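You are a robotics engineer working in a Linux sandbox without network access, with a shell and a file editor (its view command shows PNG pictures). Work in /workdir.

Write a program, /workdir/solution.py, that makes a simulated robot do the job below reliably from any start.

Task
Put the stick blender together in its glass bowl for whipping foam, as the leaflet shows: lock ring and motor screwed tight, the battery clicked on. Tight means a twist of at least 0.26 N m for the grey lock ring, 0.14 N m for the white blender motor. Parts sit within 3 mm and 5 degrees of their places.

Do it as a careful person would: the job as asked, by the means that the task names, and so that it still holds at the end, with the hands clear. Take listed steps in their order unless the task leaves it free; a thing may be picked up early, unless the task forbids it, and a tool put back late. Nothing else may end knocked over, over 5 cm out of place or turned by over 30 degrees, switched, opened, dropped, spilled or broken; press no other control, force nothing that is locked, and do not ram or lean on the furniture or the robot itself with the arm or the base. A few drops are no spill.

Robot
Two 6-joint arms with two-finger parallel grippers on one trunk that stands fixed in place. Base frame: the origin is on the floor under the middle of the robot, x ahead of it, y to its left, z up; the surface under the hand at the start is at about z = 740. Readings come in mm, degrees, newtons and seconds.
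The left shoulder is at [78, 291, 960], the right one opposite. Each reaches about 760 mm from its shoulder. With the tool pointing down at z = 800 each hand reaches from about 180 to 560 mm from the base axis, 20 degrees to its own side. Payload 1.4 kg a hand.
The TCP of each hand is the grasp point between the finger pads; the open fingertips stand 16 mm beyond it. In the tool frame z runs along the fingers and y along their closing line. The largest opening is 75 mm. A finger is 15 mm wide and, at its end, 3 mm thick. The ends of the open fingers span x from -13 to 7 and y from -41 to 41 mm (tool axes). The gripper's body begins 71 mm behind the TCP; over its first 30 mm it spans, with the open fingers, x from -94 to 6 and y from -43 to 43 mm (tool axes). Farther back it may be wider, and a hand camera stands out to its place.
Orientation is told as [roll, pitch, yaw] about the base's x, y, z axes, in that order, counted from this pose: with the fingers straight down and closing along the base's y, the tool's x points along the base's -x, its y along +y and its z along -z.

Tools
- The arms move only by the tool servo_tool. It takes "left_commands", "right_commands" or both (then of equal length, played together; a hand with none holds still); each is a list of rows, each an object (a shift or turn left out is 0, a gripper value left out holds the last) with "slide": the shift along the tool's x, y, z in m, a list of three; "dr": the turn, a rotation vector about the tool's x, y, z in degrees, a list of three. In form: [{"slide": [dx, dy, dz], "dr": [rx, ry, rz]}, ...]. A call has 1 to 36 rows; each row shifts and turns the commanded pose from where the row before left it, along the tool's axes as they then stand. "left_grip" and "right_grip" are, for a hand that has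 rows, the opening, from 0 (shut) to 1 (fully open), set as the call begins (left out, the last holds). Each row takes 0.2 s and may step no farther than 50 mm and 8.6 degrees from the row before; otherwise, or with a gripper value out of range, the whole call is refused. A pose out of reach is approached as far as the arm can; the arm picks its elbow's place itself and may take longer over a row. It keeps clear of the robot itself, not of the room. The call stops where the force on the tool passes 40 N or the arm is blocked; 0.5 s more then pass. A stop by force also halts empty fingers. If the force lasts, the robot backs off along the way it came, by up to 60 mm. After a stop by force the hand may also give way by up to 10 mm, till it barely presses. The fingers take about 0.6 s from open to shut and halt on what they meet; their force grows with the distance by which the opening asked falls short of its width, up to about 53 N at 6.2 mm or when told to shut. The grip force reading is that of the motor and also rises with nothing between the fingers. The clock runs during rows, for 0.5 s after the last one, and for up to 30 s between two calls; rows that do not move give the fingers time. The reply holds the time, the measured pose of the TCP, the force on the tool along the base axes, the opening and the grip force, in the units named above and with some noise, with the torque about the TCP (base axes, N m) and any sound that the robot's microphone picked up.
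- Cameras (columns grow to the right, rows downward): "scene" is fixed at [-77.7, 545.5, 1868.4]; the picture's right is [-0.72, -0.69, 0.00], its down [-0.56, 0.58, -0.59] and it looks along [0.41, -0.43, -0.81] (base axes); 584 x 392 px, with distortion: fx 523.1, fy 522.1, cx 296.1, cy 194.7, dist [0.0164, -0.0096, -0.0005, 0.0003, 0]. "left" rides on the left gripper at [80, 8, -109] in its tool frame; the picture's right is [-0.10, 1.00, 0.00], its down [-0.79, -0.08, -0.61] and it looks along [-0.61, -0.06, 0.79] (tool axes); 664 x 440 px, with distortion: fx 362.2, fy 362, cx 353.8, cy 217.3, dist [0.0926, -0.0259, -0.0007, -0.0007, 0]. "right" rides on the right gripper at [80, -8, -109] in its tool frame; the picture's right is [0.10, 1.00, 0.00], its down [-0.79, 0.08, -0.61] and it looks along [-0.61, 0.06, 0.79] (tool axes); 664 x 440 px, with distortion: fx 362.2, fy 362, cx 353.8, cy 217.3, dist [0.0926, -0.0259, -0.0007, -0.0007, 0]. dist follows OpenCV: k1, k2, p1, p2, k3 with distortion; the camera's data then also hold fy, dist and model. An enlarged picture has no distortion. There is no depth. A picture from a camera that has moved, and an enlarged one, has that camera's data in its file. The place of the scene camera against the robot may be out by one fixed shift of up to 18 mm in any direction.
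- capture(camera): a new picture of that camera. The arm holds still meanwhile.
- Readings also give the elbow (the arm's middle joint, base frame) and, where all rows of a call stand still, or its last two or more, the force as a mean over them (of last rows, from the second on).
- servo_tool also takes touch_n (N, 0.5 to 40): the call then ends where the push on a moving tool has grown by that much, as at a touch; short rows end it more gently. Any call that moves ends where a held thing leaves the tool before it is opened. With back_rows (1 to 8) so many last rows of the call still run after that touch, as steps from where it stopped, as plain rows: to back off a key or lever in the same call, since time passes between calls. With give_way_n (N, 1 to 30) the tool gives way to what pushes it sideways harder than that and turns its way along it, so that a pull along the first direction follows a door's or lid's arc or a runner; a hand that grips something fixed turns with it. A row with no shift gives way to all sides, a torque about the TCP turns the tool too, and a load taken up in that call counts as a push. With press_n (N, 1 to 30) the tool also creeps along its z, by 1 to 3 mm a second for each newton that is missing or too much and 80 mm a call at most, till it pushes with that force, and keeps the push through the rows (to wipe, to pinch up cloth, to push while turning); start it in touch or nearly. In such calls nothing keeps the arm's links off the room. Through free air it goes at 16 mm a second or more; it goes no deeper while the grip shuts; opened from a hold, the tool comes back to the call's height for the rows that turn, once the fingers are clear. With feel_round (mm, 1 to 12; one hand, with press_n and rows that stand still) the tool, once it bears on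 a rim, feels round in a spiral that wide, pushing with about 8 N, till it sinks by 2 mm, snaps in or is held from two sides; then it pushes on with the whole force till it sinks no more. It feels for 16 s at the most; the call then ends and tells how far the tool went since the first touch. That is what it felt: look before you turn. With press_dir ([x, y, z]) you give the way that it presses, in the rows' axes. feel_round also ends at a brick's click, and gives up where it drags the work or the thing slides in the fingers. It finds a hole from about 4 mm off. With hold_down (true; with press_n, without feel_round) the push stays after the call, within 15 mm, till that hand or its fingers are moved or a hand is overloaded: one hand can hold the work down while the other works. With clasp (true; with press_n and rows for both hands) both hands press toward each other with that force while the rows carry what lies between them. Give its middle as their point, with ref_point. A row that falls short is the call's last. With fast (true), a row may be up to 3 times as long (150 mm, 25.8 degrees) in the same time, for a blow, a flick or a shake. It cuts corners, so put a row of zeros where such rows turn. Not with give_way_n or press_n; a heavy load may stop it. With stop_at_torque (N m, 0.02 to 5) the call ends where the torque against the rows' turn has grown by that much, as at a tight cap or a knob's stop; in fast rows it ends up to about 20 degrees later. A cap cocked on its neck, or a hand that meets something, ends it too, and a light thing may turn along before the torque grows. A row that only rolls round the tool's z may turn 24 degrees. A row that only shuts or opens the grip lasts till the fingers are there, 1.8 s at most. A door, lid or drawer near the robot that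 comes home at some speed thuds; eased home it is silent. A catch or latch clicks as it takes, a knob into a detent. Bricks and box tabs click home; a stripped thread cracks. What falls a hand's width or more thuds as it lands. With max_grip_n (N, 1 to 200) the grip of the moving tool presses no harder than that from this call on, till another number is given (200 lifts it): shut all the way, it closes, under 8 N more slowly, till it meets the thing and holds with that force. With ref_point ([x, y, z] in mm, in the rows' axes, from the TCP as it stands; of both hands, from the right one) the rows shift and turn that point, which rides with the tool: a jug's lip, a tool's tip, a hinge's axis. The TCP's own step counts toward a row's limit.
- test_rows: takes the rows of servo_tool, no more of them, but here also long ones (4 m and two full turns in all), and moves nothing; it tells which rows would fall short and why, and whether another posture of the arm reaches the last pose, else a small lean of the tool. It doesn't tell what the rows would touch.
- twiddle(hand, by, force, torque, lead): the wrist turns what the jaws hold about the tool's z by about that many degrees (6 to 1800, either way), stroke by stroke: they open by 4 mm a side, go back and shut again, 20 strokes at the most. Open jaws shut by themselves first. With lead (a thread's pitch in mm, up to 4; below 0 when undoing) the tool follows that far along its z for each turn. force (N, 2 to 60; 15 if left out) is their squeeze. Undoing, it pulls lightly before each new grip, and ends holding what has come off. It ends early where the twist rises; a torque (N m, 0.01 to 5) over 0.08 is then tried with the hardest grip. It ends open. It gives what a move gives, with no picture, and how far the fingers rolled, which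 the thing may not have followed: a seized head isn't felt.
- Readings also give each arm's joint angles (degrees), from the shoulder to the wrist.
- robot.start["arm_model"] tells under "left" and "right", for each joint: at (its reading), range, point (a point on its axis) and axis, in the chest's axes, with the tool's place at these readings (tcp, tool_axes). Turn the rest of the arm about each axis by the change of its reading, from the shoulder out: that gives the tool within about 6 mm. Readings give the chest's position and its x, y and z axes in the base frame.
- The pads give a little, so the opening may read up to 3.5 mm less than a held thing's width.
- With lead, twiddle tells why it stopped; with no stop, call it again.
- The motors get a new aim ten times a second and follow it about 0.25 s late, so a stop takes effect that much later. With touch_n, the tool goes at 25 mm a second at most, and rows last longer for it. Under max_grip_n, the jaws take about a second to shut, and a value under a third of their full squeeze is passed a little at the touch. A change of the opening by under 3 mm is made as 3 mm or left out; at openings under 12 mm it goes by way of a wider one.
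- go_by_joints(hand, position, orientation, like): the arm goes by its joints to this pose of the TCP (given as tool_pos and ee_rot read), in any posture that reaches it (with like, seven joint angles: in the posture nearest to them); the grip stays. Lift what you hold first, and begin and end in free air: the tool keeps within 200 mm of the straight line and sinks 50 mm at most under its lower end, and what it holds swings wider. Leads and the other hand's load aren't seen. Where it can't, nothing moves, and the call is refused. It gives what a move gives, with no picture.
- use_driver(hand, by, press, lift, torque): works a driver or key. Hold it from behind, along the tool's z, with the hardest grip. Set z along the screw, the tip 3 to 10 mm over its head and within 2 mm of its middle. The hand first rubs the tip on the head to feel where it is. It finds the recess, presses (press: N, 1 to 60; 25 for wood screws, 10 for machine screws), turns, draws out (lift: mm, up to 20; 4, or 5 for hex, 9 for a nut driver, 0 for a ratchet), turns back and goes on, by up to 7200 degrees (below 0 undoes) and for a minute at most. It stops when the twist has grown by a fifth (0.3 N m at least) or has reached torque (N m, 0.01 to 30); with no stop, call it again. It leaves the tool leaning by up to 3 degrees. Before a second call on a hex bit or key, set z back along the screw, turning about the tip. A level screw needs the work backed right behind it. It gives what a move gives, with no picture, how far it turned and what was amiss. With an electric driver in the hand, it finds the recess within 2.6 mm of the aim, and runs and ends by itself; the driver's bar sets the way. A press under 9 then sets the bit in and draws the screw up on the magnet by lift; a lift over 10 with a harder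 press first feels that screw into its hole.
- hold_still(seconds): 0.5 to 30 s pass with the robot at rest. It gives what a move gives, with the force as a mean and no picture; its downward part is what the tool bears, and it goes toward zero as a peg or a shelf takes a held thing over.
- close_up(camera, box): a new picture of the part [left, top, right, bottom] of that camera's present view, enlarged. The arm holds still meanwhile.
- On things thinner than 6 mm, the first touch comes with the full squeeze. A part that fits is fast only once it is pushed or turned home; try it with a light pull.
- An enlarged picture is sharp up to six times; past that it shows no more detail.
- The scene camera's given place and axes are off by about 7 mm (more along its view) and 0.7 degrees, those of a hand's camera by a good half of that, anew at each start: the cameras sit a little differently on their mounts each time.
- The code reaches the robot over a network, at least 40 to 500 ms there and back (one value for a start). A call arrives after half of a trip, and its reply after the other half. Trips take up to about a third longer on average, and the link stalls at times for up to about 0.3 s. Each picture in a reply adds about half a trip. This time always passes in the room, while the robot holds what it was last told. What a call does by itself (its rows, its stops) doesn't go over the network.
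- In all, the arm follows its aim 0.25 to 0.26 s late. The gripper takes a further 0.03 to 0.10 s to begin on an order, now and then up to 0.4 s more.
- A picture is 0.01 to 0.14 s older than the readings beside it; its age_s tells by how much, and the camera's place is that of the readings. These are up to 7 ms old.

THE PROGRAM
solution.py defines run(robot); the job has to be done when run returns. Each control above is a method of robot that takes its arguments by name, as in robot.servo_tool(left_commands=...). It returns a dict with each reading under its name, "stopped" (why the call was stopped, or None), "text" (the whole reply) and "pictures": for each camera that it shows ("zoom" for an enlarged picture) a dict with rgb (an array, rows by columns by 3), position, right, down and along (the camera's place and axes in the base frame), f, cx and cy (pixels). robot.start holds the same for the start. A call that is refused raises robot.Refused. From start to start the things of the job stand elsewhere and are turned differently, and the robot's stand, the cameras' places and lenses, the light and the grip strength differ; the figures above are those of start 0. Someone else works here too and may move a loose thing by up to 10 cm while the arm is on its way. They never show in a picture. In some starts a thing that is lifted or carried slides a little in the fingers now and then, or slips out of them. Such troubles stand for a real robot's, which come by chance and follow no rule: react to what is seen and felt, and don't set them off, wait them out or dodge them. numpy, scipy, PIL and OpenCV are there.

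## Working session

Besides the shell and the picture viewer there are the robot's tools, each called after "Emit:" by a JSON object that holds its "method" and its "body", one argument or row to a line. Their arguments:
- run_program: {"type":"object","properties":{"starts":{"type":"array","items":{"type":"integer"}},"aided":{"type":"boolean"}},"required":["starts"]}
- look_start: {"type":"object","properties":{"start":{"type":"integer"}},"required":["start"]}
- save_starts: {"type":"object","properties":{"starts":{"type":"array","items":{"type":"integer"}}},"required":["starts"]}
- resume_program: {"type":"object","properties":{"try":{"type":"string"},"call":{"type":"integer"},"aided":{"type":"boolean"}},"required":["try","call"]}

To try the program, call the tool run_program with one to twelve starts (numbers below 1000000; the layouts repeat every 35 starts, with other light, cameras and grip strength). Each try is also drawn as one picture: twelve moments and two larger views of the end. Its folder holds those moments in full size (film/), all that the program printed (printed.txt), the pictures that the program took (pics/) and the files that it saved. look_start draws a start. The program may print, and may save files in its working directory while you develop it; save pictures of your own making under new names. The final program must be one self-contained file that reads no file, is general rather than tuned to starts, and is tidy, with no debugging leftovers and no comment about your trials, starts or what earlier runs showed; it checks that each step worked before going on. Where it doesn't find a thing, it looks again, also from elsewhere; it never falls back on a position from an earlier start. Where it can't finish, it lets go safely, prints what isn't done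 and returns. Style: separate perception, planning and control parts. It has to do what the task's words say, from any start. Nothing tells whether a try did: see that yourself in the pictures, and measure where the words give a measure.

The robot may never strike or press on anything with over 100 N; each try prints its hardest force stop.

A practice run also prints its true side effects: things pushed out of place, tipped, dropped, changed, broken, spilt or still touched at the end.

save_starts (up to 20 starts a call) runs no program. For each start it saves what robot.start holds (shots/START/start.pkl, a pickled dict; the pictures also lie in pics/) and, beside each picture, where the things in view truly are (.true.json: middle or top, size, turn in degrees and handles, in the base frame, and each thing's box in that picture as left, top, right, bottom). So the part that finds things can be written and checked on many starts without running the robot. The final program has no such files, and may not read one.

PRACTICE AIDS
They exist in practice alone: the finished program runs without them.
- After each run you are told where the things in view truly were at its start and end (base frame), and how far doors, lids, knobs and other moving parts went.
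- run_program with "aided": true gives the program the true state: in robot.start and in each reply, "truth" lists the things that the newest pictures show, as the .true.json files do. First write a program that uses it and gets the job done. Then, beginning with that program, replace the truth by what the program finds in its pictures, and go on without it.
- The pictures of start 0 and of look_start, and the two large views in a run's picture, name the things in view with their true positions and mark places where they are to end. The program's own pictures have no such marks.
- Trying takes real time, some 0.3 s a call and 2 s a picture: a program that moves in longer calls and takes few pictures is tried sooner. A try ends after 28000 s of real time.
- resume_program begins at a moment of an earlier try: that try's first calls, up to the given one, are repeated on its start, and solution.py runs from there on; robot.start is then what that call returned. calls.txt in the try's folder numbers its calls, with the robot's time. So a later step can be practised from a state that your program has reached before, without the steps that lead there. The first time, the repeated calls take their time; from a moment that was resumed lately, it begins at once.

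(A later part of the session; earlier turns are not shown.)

```bash
cd /workdir; ls; wc -l src/* src_old/*; cat mk.sh; cat ed.py; cat tr.sh
```

```text
cal1.py
cal2.py
cal3.py
cal4.py
dev0.py
ed.py
errm.py
fing.py
kin.py
kin0.py
mk.sh
mk0.sh
mos.py
pics
runs
shape.py
shots
solution.py
src
src_old
start0
t_c.py
t_f2.py
t_fine.py
t_fit.py
t_j.py
t_k.py
t_ly.py
t_plan.py
t_surv.py
t_top.py
tab.py
tr.sh
v
vis0.py
x1.py
x2.py
   131 src/10_geometry.py
   387 src/20_models.py
   327 src/30_vision.py
   349 src/40_world.py
   374 src/50_planning.py
   183 src/60_control.py
   252 src/70_task.py
   104 src/dev.py
   129 src_old/10_geometry.py
   348 src_old/20_models.py
   329 src_old/30_vision.py
   257 src_old/40_world.py
   304 src_old/50_planning.py
   183 src_old/60_control.py
   252 src_old/70_task.py
   104 src_old/dev.py
  4013 total
#!/bin/bash
# mk.sh final | mk.sh dev [UNTIL] [RESUME state file] [experiment file]
cat src/[1-7]*.py > solution.py
if [ "$1" != final ]; then cat src/dev.py >> solution.py; echo "UNTIL, RESUME = '$2', '${3:+/workdir/$3}'" >> solution.py; [ -n "$4" ] && cat $4 >> solution.py; fi
python3 -c "import solution"
import glob
def sub(old,new,count=1):
    hits=[f for f in sorted(glob.glob('/workdir/src/*.py')) if old in open(f).read()]
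    assert len(hits)==1,(hits,old[:80]); s=open(hits[0]).read(); assert count==0 or s.count(old)==count,(s.count(old),old[:80])
    open(hits[0],'w').write(s.replace(old,new))
def between(a,b,new):
    hits=[f for f in sorted(glob.glob('/workdir/src/[0-9]*.py')) if a in open(f).read()]
    assert len(hits)==1,(hits,a); s=open(hits[0]).read(); assert s.count(a)==1,a; i=s.index(a); j=s.index(b,i+1) if b else len(s)
    open(hits[0],'w').write(s[:i]+new+s[j:])
#!/bin/bash
# tr.sh RUN FROM TO [grep -v pattern] [width]
awk -v a=$2 -v b=$3 '$1+0>=a && $1+0<=b' runs/$1/trace.txt | grep -v "${4:-XXXX}" | sed 's/  */ /g; s/\[ /[/g; s/\. / /g; s/\.\]/]/g; s/ \]/]/g; s/-0 /0 /g' | cut -c1-${5:-130}
```

```bash
cd /workdir; cat src/00* src/10* src/20*
```

```text
"""Assembles the foam whipper of the leaflet with two arms and their hand cameras.

The file has five parts: geometry, models of the robot and the things, perception, planning and
control. Lengths are in mm, angles in degrees, forces in N and torques in N m.
"""
import copy
import itertools
from collections import Counter
from dataclasses import dataclass, replace

import cv2
import numpy as np
from scipy.spatial import ConvexHull
from scipy.spatial.distance import cdist
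from scipy.spatial.transform import Rotation

# ======================================================================================
# Geometry
# ======================================================================================

RAD = np.pi / 180
UP = np.array([0.0, 0.0, 1.0])
LEVEL = np.array([1.0, 1.0, 0.0])


def norm(v):
    return np.sqrt(np.sum(np.square(v), axis=-1))


def unit(v):
    return v / np.maximum(norm(v), 1e-12)[..., None]


def rot(vector):
    """The rotation matrix of a rotation vector."""
    return cv2.Rodrigues(np.asarray(vector, float) * RAD)[0]


def rotvec(matrix):
    return Rotation.from_matrix(matrix).as_rotvec(degrees=True)


def angle_between(a, b):
    return np.arccos(np.clip(unit(a) @ unit(b), -1, 1)) / RAD


def swing(a, b):
    """The shortest rotation that takes direction a to direction b."""
    return rot(unit(np.cross(a, b) + [1e-9, 0, 0]) * angle_between(a, b))


def heading(v):
    return np.arctan2(v[1], v[0]) / RAD


def lever(offset):
    """Matrix that restates a twist (shift, turn) about a point that lies offset away."""
    x, y, z = offset * RAD
    matrix = np.eye(6)
    matrix[:3, 3:] = [[0, z, -y], [-z, 0, x], [y, -x, 0]]
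    return matrix


def reframe(rotation):
    """Matrix that turns a twist's axes."""
    return np.kron(np.eye(2), rotation)


def spread(mm, degrees):
    """Covariance of a twist; each argument is one deviation or one per axis."""
    return np.diag(np.concatenate([np.ones(3) * mm, np.ones(3) * degrees]) ** 2)


class Pose:
    """A rigid placement: origin p and axes R (as columns)."""

    def __init__(self, p=(0, 0, 0), R=None):
        self.p = np.array(p, float)
        self.R = np.eye(3) if R is None else R

    def __matmul__(self, other):
        if isinstance(other, Pose):
            return Pose(self.p + self.R @ other.p, self.R @ other.R)
        return np.asarray(other) @ self.R.T + self.p

    @property
    def axis(self):
        return self.R[:, 2]

    def along(self, height):
        """The point that far along the z axis."""
        return self.p + self.axis * height

    def inv(self):
        return Pose(-self.p @ self.R, self.R.T)

    def shifted(self, shift):
        return Pose(self.p + shift, self.R)

    def turned(self, rotation, pivot):
        return Pose(pivot + rotation @ (self.p - pivot), rotation @ self.R)

    def nudged(self, twist):
        return Pose(self.p + twist[:3], rot(twist[3:]) @ self.R)

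    def twist_to(self, other):
        return np.concatenate([other.p - self.p, rotvec(other.R @ self.R.T)])

    def line_to(self, other, step, turn):
        """Poses on the straight way to another one, no more than step and turn apart."""
        twist = self.twist_to(other)
        count = int(max(norm(twist[:3]) / step, norm(twist[3:]) / turn)) + 1
        return [self.nudged(twist * (i + 1) / count) for i in range(count)]


class Convex:
    """The convex hull of some corners, as something that blocks the view."""

    def __init__(self, corners):
        self.planes = np.unique(ConvexHull(corners).equations.round(4), axis=0)

    def hides(self, points, eye, margin):
        normals, offsets = self.planes[:, :3], self.planes[:, 3] - margin
        outside = points @ normals.T + offsets
        rate = (eye - points) @ normals.T + 1e-9
        crossing = -outside / rate
        enter = np.where(rate < 0, crossing, 0).max(axis=1)
        leave = np.where(rate > 0, crossing, 1).min(axis=1)
        return np.maximum(enter, 0) < np.minimum(leave, 1)


# ======================================================================================
# Models: the robot
# ======================================================================================

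SIDES = {"left": 1, "right": -1}
OTHER = {"left": "right", "right": "left"}
SHOULDER = {side: np.array([60.0, 300.0 * sign, 960.0]) for side, sign in SIDES.items()}
POINTING_DOWN = np.diag([-1.0, 1.0, -1.0])
POINTING_AHEAD = np.array([[0.0, 0.0, 1.0], [0.0, 1.0, 0.0], [-1.0, 0.0, 0.0]])
JOINT_AXES = np.eye(3)[[2, 1, 1, 1, 2, 0]]
JOINT_ZERO = np.array([0, 0, 90, 0, 0, 0])
JOINT_RANGE = np.array([[-148, 148], [-88, 118], [22, 175], [-88, 88], [-88, 88], [-118, 118]])
LINKS = np.array([[20, 0, 0], [0, 0, 264], [245, 0, 60], [74, 0, 0], [0, 0, 0], [166.3, 0, -44]])
HOME_JOINTS = np.array([0.0, 15.0, 90.0, 75.0, 0.0, 0.0])
FULL_OPENING = 75.0
BEAM_FRONT, BEAM_TOP = 152.0, 870.0

# A finger in the tool frame, y counted outward from its pad: corners of three cross-sections,
# and the edges that its own camera sees against the background.
FINGER_SECTIONS = np.array([
    [[6, 0, 16], [6, 2.8, 16], [-5.5, 0, 16], [-5.5, 2.8, 16]],
    [[6, 0.3, -12], [6, 7.6, -12], [-30, 0.7, -12], [-30, 7.6, -12]],
    [[6.5, 3, -52], [6.5, 24, -52], [-70, 3, -52], [-70, 24, -52]]])
FINGER_EDGES = np.array([
    [[5.88, 3.13, 14], [6.08, 7.56, -11.6]], [[6.08, 7.56, -11.6], [6.29, 21.78, -46]],
    [[-7.09, -0.21, 14], [-33.32, 0.88, -16]], [[-5, 0.05, 16], [3, 0.05, 16]],
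    [[5.83, 1, 15.78], [6.07, 2.2, 15.91]]])


def on_finger(points, sign, opening):
    """Finger points in the tool frame, for the finger on that side of the opening."""
    return (points + [0, opening / 2, 0]) * [1, sign, 1]


def box_corners(*ranges):
    return np.array(list(itertools.product(*ranges)), float)


FINGER_HULLS = [Convex(FINGER_SECTIONS[:2].reshape(-1, 3)),
                Convex(FINGER_SECTIONS[1:].reshape(-1, 3)),
                Convex(box_corners((-97, 7), (0, 25), (-63, -48)))]
PALM_HULLS = [Convex(box_corners((-94, 7), (-44, 44), (-100, -58))),
              Convex(box_corners((-76, -12), (-32, 32), (-200, -100)))]


def hand_hides(points, eye, opening, margin):
    """Which points the gripper hides from an eye, all in the tool frame."""
    hidden = np.any([hull.hides(points, eye, margin) for hull in PALM_HULLS], axis=0)
    for sign, hull in itertools.product((1, -1), FINGER_HULLS):
        mirror, pad = [1, sign, 1], [0, opening / 2, 0]
        hidden |= hull.hides(points * mirror - pad, eye * mirror - pad, margin)
    return hidden


# Spheres (x, y, z, radius) in the tool frame that stand for the hand in tests of clearance.
FINGER_POINTS = np.array([
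    (x, y, z) for z, back, thick, count in (
        (16, -6, 2.8, 3), (10, -11, 3.8, 3), (3, -17, 5, 4), (-4, -23, 6.3, 4), (-12, -30, 7.6, 5),
        (-22, -40, 12, 5), (-33, -52, 16, 5), (-44, -68, 21, 6), (-56, -97, 24, 7))
    for x in np.linspace(6, back, count) for y in (0, thick)])
HAND_SPHERES = np.array([(x, y, -72, 12) for x in np.linspace(-84, -3, 5) for y in (-42, -21, 0, 21, 42)]
                        + [(-44, 0, z, 40) for z in (-105, -135, -165, -195)]
                        + [(80, 0, -112, 24), (50, 0, -120, 18), (20, 0, -125, 18)])


def hand_spheres(tool, opening):
    fingers = np.vstack([on_finger(FINGER_POINTS, sign, opening) for sign in (1, -1)])
    spheres = np.vstack([np.pad(fingers, ((0, 0), (0, 1))), HAND_SPHERES])
    return np.column_stack([tool @ spheres[:, :3], spheres[:, 3]])


def link_spheres(side, joints):
    points = forward(side, joints)[1]
    centres = np.vstack([np.linspace(a, b, int(norm(b - a) / 35) + 2)
                         for a, b in zip(points[1:4], points[2:5])])
    return np.column_stack([centres, np.full(len(centres), 42.0)])


def forward(side, joints):
    """The tool's pose, and a point on each joint's axis with that axis."""
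    point, rotation, points, axes = SHOULDER[side], np.eye(3), [], []
    for axis, link, angle in zip(JOINT_AXES, LINKS, joints - JOINT_ZERO):
        points.append(point)
        axes.append(rotation @ axis)
        rotation = rotation @ rot(axis * angle)
        point = point + rotation @ link
    return Pose(point, rotation @ POINTING_AHEAD), np.array(points), np.array(axes)


def inverse(side, tool):
    """Joint angles for a tool pose; beyond reach the elbow comes out as stretched."""
    wrist = tool @ [-44, 0, -166.3] - SHOULDER[side]
    yaw = heading(wrist)
    m = rot(-UP * yaw) @ tool.R @ POINTING_AHEAD.T
    pitch = np.arctan2(-m[2, 0], m[0, 0])
    bend, roll = np.arcsin(np.clip(m[1, 0], -1, 1)), np.arctan2(-m[1, 2], m[1, 1])
    out = norm(wrist[:2]) - LINKS[0, 0] - LINKS[3, 0] * np.cos(pitch)
    up = wrist[2] + LINKS[3, 0] * np.sin(pitch)
    upper, fore = norm(LINKS[1:3])
    knee = np.arccos(np.clip((out**2 + up**2 - upper**2 - fore**2) / (2 * upper * fore), -1, 1))
    shoulder = np.arctan2(out, up) - np.arctan2(fore * np.sin(knee), upper + fore * np.cos(knee))
    elbow = knee + np.arctan2(LINKS[2, 2], LINKS[2, 0])
    nod = pitch - shoulder - elbow + np.pi / 2
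    return np.array([yaw * RAD, shoulder, elbow, nod, bend, roll]) / RAD


def joint_margin(joints):
    """Degrees left to the nearest end of a joint's useful range."""
    return min((joints - JOINT_RANGE[:, 0]).min(), (JOINT_RANGE[:, 1] - joints).min())


def jacobian(side, joints):
    """The tool's twist per degree of each joint (as columns)."""
    tool, points, axes = forward(side, joints)
    return np.hstack([np.cross(axes, tool.p - points) * RAD, axes]).T


HOME_MOTION = jacobian("left", HOME_JOINTS)
HOME_PLACE = {side: forward(side, HOME_JOINTS)[0].p for side in SIDES}


def error_basis(side, joints):
    """Twists by which the true tool departs from its reading, one column per cause.

    The causes are offsets of the joints, sag of the two wrist joints, a constant twist and a
    tilt of the arm's base.
    """
    tool, points, axes = forward(side, joints)
    motion = jacobian(side, joints)
    offsets = motion.copy()
    offsets[:3] -= HOME_MOTION[:3]
    palm = points[4] + 75 * tool.axis
    moments = [0.0074 * (palm - points[3]) + 0.0081 * (points[4] - points[3]),
               0.0074 * (palm - points[4])]
    sag = motion[:, 3:5] * np.sum(np.cross(moments, -UP) * axes[3:5], axis=1)
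    tilt = lever(tool.p - HOME_PLACE[side])[:, 3:5]
    return np.hstack([offsets, sag, np.eye(6), tilt])


ERROR_MEAN = np.array([0, 0, 0, 0, 0, 0, 0.35, 0.35, 0, 0, 0, 0, 0, 0, 0, -0.7])
ERROR_DEVIATION = np.array([0.7, 0.9, 0.9, 2.8, 1.2, 1.5, 0.25, 0.25, 2.5, 2.5, 2.5,
                            0.3, 0.5, 0.3, 0.4, 0.6])


def facing_out(side, point, tilt, roll=0.0):
    """A tool pose at a point, tilted from straight down away from the arm's shoulder."""
    outward = rot(UP * heading(point - SHOULDER[side])) @ rot([0, -tilt, 0])
    return Pose(point, outward @ POINTING_DOWN @ rot(UP * roll))


# ======================================================================================
# Models: the things
# ======================================================================================

TABLE_TOP = 740.0
BOARD_HALF = np.array([145.0, 300.0])
BOARD_THICKNESS = 8.0


class Wire:
    """A shape that shows straight edges."""

    blur = 0.1
    radius = 25.0
    middle = np.zeros(3)

    def __init__(self, segments):
        self.segments = segments

    def visible_segments(self, eye):
        return self.segments

    def outline(self, eye, step):
        """Points on the edges that an eye sees, and the edges' directions there."""
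        points, tangents = [], []
        for start, end in self.visible_segments(eye):
            count = max(3, int(norm(end - start) / step))
            points.append(np.linspace(start, end, count + 2)[1:-1])
            tangents.append(np.tile(unit(end - start), (count, 1)))
        return np.vstack(points), np.vstack(tangents)


class Board(Wire):
    """The parts board, with its origin in the middle of its top."""

    blur = 0.5
    radius = 200.0

    def __init__(self):
        corners = np.array([[-1, -1, 0], [1, -1, 0], [1, 1, 0], [-1, 1, 0]]) * [*BOARD_HALF, 0]
        super().__init__(np.stack([corners, np.roll(corners, -1, axis=0)], axis=1))

    def visible_segments(self, eye):
        for start, end in self.segments:
            side_seen = (eye - start) @ np.cross(end - start, UP) > 0
            drop = UP * (BOARD_THICKNESS - 1 if side_seen else 0.7)
            yield start - drop, end - drop


class Lathe:
    """A solid of revolution about z, with its origin in the middle of its underside.

    profile: corners (radius, height), counter-clockwise round the material
    colour: the colour class that it shows, None for glass
    weight: in N
    lying: tilt of its axis when it lies on its side
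    clear: whether edges show through it
    blur: how far its true edges may lie from the profile's
    """

    def __init__(self, profile, colour, weight, lying=None, clear=False, blur=0.12):
        self.profile = np.array(profile, float)
        self.colour, self.weight, self.lying = colour, weight, lying
        self.clear, self.blur = clear, blur
        self.radius, self.height = self.profile.max(axis=0)
        self.middle = UP * self.height / 2
        self.sides = np.diff(self.profile, axis=0)
        self.normals = unit(self.sides[:, ::-1] * [1, -1])
        self.skin = self._skin(160)

    def _skin(self, count):
        """Points spread evenly just outside the surface."""
        radii = self.profile[:-1, 0] + self.sides[:, 0] / 2
        area = np.concatenate([[0], np.cumsum(radii * norm(self.sides))])
        place = np.interp((np.arange(count) + 0.5) / count * area[-1], area, np.arange(len(area)))
        side = place.astype(int)
        r, z = (self.profile[side] + self.sides[side] * (place - side)[:, None]
                + 0.2 * self.normals[side]).T
        turn = np.arange(count) * 137.5 * RAD
        return np.column_stack([r * np.cos(turn), r * np.sin(turn), z])

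    def distance(self, points):
        """Distance of points from the surface, negative inside."""
        flat = np.column_stack([norm(points[:, :2]), points[:, 2]])[:, None] - self.profile[:-1]
        share = np.sum(flat * self.sides, axis=2) / np.sum(self.sides**2, axis=1)
        gap = norm(flat - np.clip(share, 0, 1)[..., None] * self.sides).min(axis=1)
        level = flat[..., 1] / (self.sides[:, 1] + 1e-9)
        crossings = (level >= 0) & (level < 1) & (level * self.sides[:, 0] > flat[..., 0])
        return np.where(crossings.sum(axis=1) % 2, -gap, gap)

    def top(self, radii):
        """The height of its upper surface at some distances from the axis."""
        share = (radii[:, None] - self.profile[:-1, 0]) / (self.sides[:, 0] + 1e-9)
        heights = self.profile[:-1, 1] + share * self.sides[:, 1]
        return np.where((share >= 0) & (share <= 1), heights, -np.inf).max(axis=1)

    def resting(self, tilt, yaw):
        """Its pose when it rests over the origin with its axis tilted toward that heading."""
        rotation = rot(UP * yaw) @ rot([0, tilt, 0])
        corners = self.profile - [0, self.height / 2]
        height = (corners @ [np.sin(tilt * RAD), -np.cos(tilt * RAD)]).max()
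        return Pose(UP * height - rotation @ self.middle, rotation)

    def hides(self, points, eye):
        """Which points it hides from an eye: each sight line is cut with each cone of it."""
        if self.clear:
            return np.zeros(len(points), bool)
        sight = eye - points
        rise = np.where(abs(self.sides[:, 1]) < 0.01, 0.01, self.sides[:, 1])
        above = points[:, 2:] - self.profile[:-1, 1]
        radius = self.profile[:-1, 0] + self.sides[:, 0] / rise * above
        growth = self.sides[:, 0] / rise * sight[:, 2:]
        a = np.sum(sight[:, :2] ** 2, axis=1)[:, None] - growth**2
        b = np.sum(sight[:, :2] * points[:, :2], axis=1)[:, None] - radius * growth
        c = np.sum(points[:, :2] ** 2, axis=1)[:, None] - radius**2
        square = b * b - a * c
        t = (np.multiply.outer([-1, 1], np.sqrt(np.maximum(square, 0))) - b) / (a + 1e-12)
        share = (above + t * sight[:, 2:]) / rise
        return ((square > 0) & (t > 0) & (t < 1) & (share >= 0) & (share <= 1)).any(axis=(0, 2))

    def _rims(self, out, up, step):
        """Rows (turn, radius, height, normal, 0) on the corners that show as edges."""
        for (r, z), before, after in zip(self.profile[1:], self.normals, self.normals[1:]):
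            turn = np.linspace(0, 2 * np.pi, max(12, int(2 * np.pi * r / step)), endpoint=False)
            first, second = (n[0] * (out * np.cos(turn) - r) + n[1] * (up - z) > 0
                             for n in (before, after))
            turn = turn[first | second if before @ after < 0.87 else first ^ second]
            yield np.column_stack([turn, np.tile([r, z, *unit(before + after), 0], (len(turn), 1))])

    def _flanks(self, out, up, step):
        """Rows (turn, radius, height, normal, 1) where the sight lines graze the outside."""
        for corner, side, normal in zip(self.profile, self.sides, self.normals):
            if normal[0] < 1e-3:
                continue
            cosine = (corner[0] - normal[1] * (up - corner[1]) / normal[0]) / out
            count = round(norm(side) / step * out / np.hypot(out, up - corner[1]))
            if abs(cosine) < 1 and count:
                places = corner + np.outer((np.arange(count) + 0.5) / count, side)
                for sign in (1, -1):
                    yield np.column_stack([np.full(count, sign * np.arccos(cosine)), places,
                                           np.tile([*normal, 1], (count, 1))])

    def outline(self, eye, step):
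        """Points on the edges that an eye sees, and the edges' directions there."""
        view = norm(eye[:2]) + 1e-6, eye[2], step
        turn, r, z, n_r, n_z, flank = np.vstack([*self._rims(*view), *self._flanks(*view)]).T[..., None]
        turn = turn + heading(eye) * RAD
        outward = np.hstack([np.cos(turn), np.sin(turn), 0 * turn])
        points = r * outward + z * UP
        tangents = np.where(flank > 0, n_r * UP - n_z * outward, outward[:, [1, 0, 2]] * [-1, 1, 0])
        seen = ~self.hides(points + 0.15 * (n_r * outward + n_z * UP), eye)
        return points[seen], tangents[seen]


SHAPES = {
    "stand": Lathe([(0, 0), (62.8, 0), (62.8, 15.6), (46, 15.6), (46, 8.3), (0, 8.3)], "dark", 4.5),
    "bowl": Lathe([(0, 0), (42, 0), (42, 6), (58.4, 16.7), (71, 32.5), (79, 53), (83.4, 72.4),
                   (80.5, 72.4), (76, 53), (68, 34), (56, 19), (38, 7), (30, 5), (0, 5)],
                  None, 3.5, blur=0.5),
    "foot": Lathe([(0, 20), (27, 6), (27, 0), (29, 0), (29, 10), (27.5, 17), (23.6, 23.7),
                   (18.5, 29.2), (12.5, 33), (12.3, 38), (17, 62), (17, 118.5), (14, 118.5),
                   (14, 131.5), (8.4, 131.5), (8.4, 120), (0, 120)], "light", 1.0, 96.5),
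    "lid": Lathe([(22, 7), (22, 6.5), (76, 6.5), (76, 0), (78.5, 0), (78.5, 6.5), (86.8, 6.5),
                  (86.8, 9.5), (24.9, 9.5), (24.9, 27.5), (22, 27.5), (22, 7)],
                 "light", 1.0, clear=True, blur=0.2),
    "bush": Lathe([(17.4, 1), (17.4, 0), (21.3, 0), (21.3, 14), (24.5, 14), (24.5, 18),
                   (17.4, 18), (17.4, 1)], "teal", 0.1),
    "ring": Lathe([(17.7, 17.5), (17.7, 16.5), (25.6, 16.5), (25.6, 0), (29.6, 0), (29.6, 18.3),
                   (28.4, 19.8), (17.7, 19.8), (17.7, 17.5)], "plain", 0.2),
    "coupling": Lathe([(0, 0), (7, 0), (8, 1), (8, 23), (7, 24), (0, 24)], "dark", 0.1, 90),
    "motor": Lathe([(0, 12), (14.5, 12), (14.5, 0), (21, 0), (24.3, 14), (24, 55), (23.2, 85),
                    (23.5, 100), (15, 100), (15, 107.5), (0, 107.5)], "light", 2.0, 91),
    "battery": Lathe([(0, 8), (15.5, 8), (15.5, 0), (23.5, 0), (23.5, 40.3), (12, 41.9),
                      (0, 42.1)], "teal", 1.0, 90),
}


@dataclass(frozen=True)
class Gate:
    """A narrow place on a part's way down.

    guide: the part that it passes there
    height: how high over its seat it is then
    play: how far off the middle it may be
    """
    guide: str
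    height: float
    play: float


@dataclass(frozen=True)
class Thread:
    """A screw thread.

    proud: how high over its seat the part rests before it is turned
    turn: how far it turns from there
    twist: the torque that counts as tight
    push: the push under which the parts below resist well over that torque without turning along
    """
    proud: float
    turn: float
    twist: float
    push: float


@dataclass(frozen=True)
class Joint:
    """How a part goes on its base.

    height: the height of its seat on the base
    stop: the height over the seat down to which the hand takes it
    snaps: whether it has to be pressed home from there
    """
    base: str
    height: float
    gates: tuple
    stop: float = 0.0
    thread: Thread = None
    snaps: bool = False


JOINTS = {
    "bowl": Joint("stand", 8.0, (Gate("stand", 7.5, 1.2),)),
    "foot": Joint("bowl", 5.0, (Gate("bowl", 67, 20), Gate("bowl", 1, 0.7))),
    "lid": Joint("bowl", 66.0, (Gate("foot", 64, 3.0), Gate("bowl", 6.5, 1.0))),
    "bush": Joint("lid", 13.8, (Gate("foot", 56.5, 2.0), Gate("foot", 43.5, 0.6),
                                Gate("lid", 14, 0.8)), stop=7.0),
    "ring": Joint("lid", 16.0, (Gate("foot", 54.5, 8.0), Gate("foot", 38, 2.0),
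                                Gate("foot", 25, 0.7), Gate("foot", 16, 0.8)),
                  stop=8.0, thread=Thread(8.0, 740, 0.26, 17)),
    "coupling": Joint("foot", 120.0, (Gate("foot", 11.5, 0.6),), stop=4.5),
    "motor": Joint("foot", 118.5, (Gate("foot", 25.5, 4.0), Gate("foot", 13, 0.6)),
                   stop=5.0, thread=Thread(5.0, 370, 0.14, 28)),
    "battery": Joint("motor", 100.0, (Gate("motor", 7.5, 0.6),), stop=5.0, snaps=True),
}

cat: 'src/00*': No such file or directory
```

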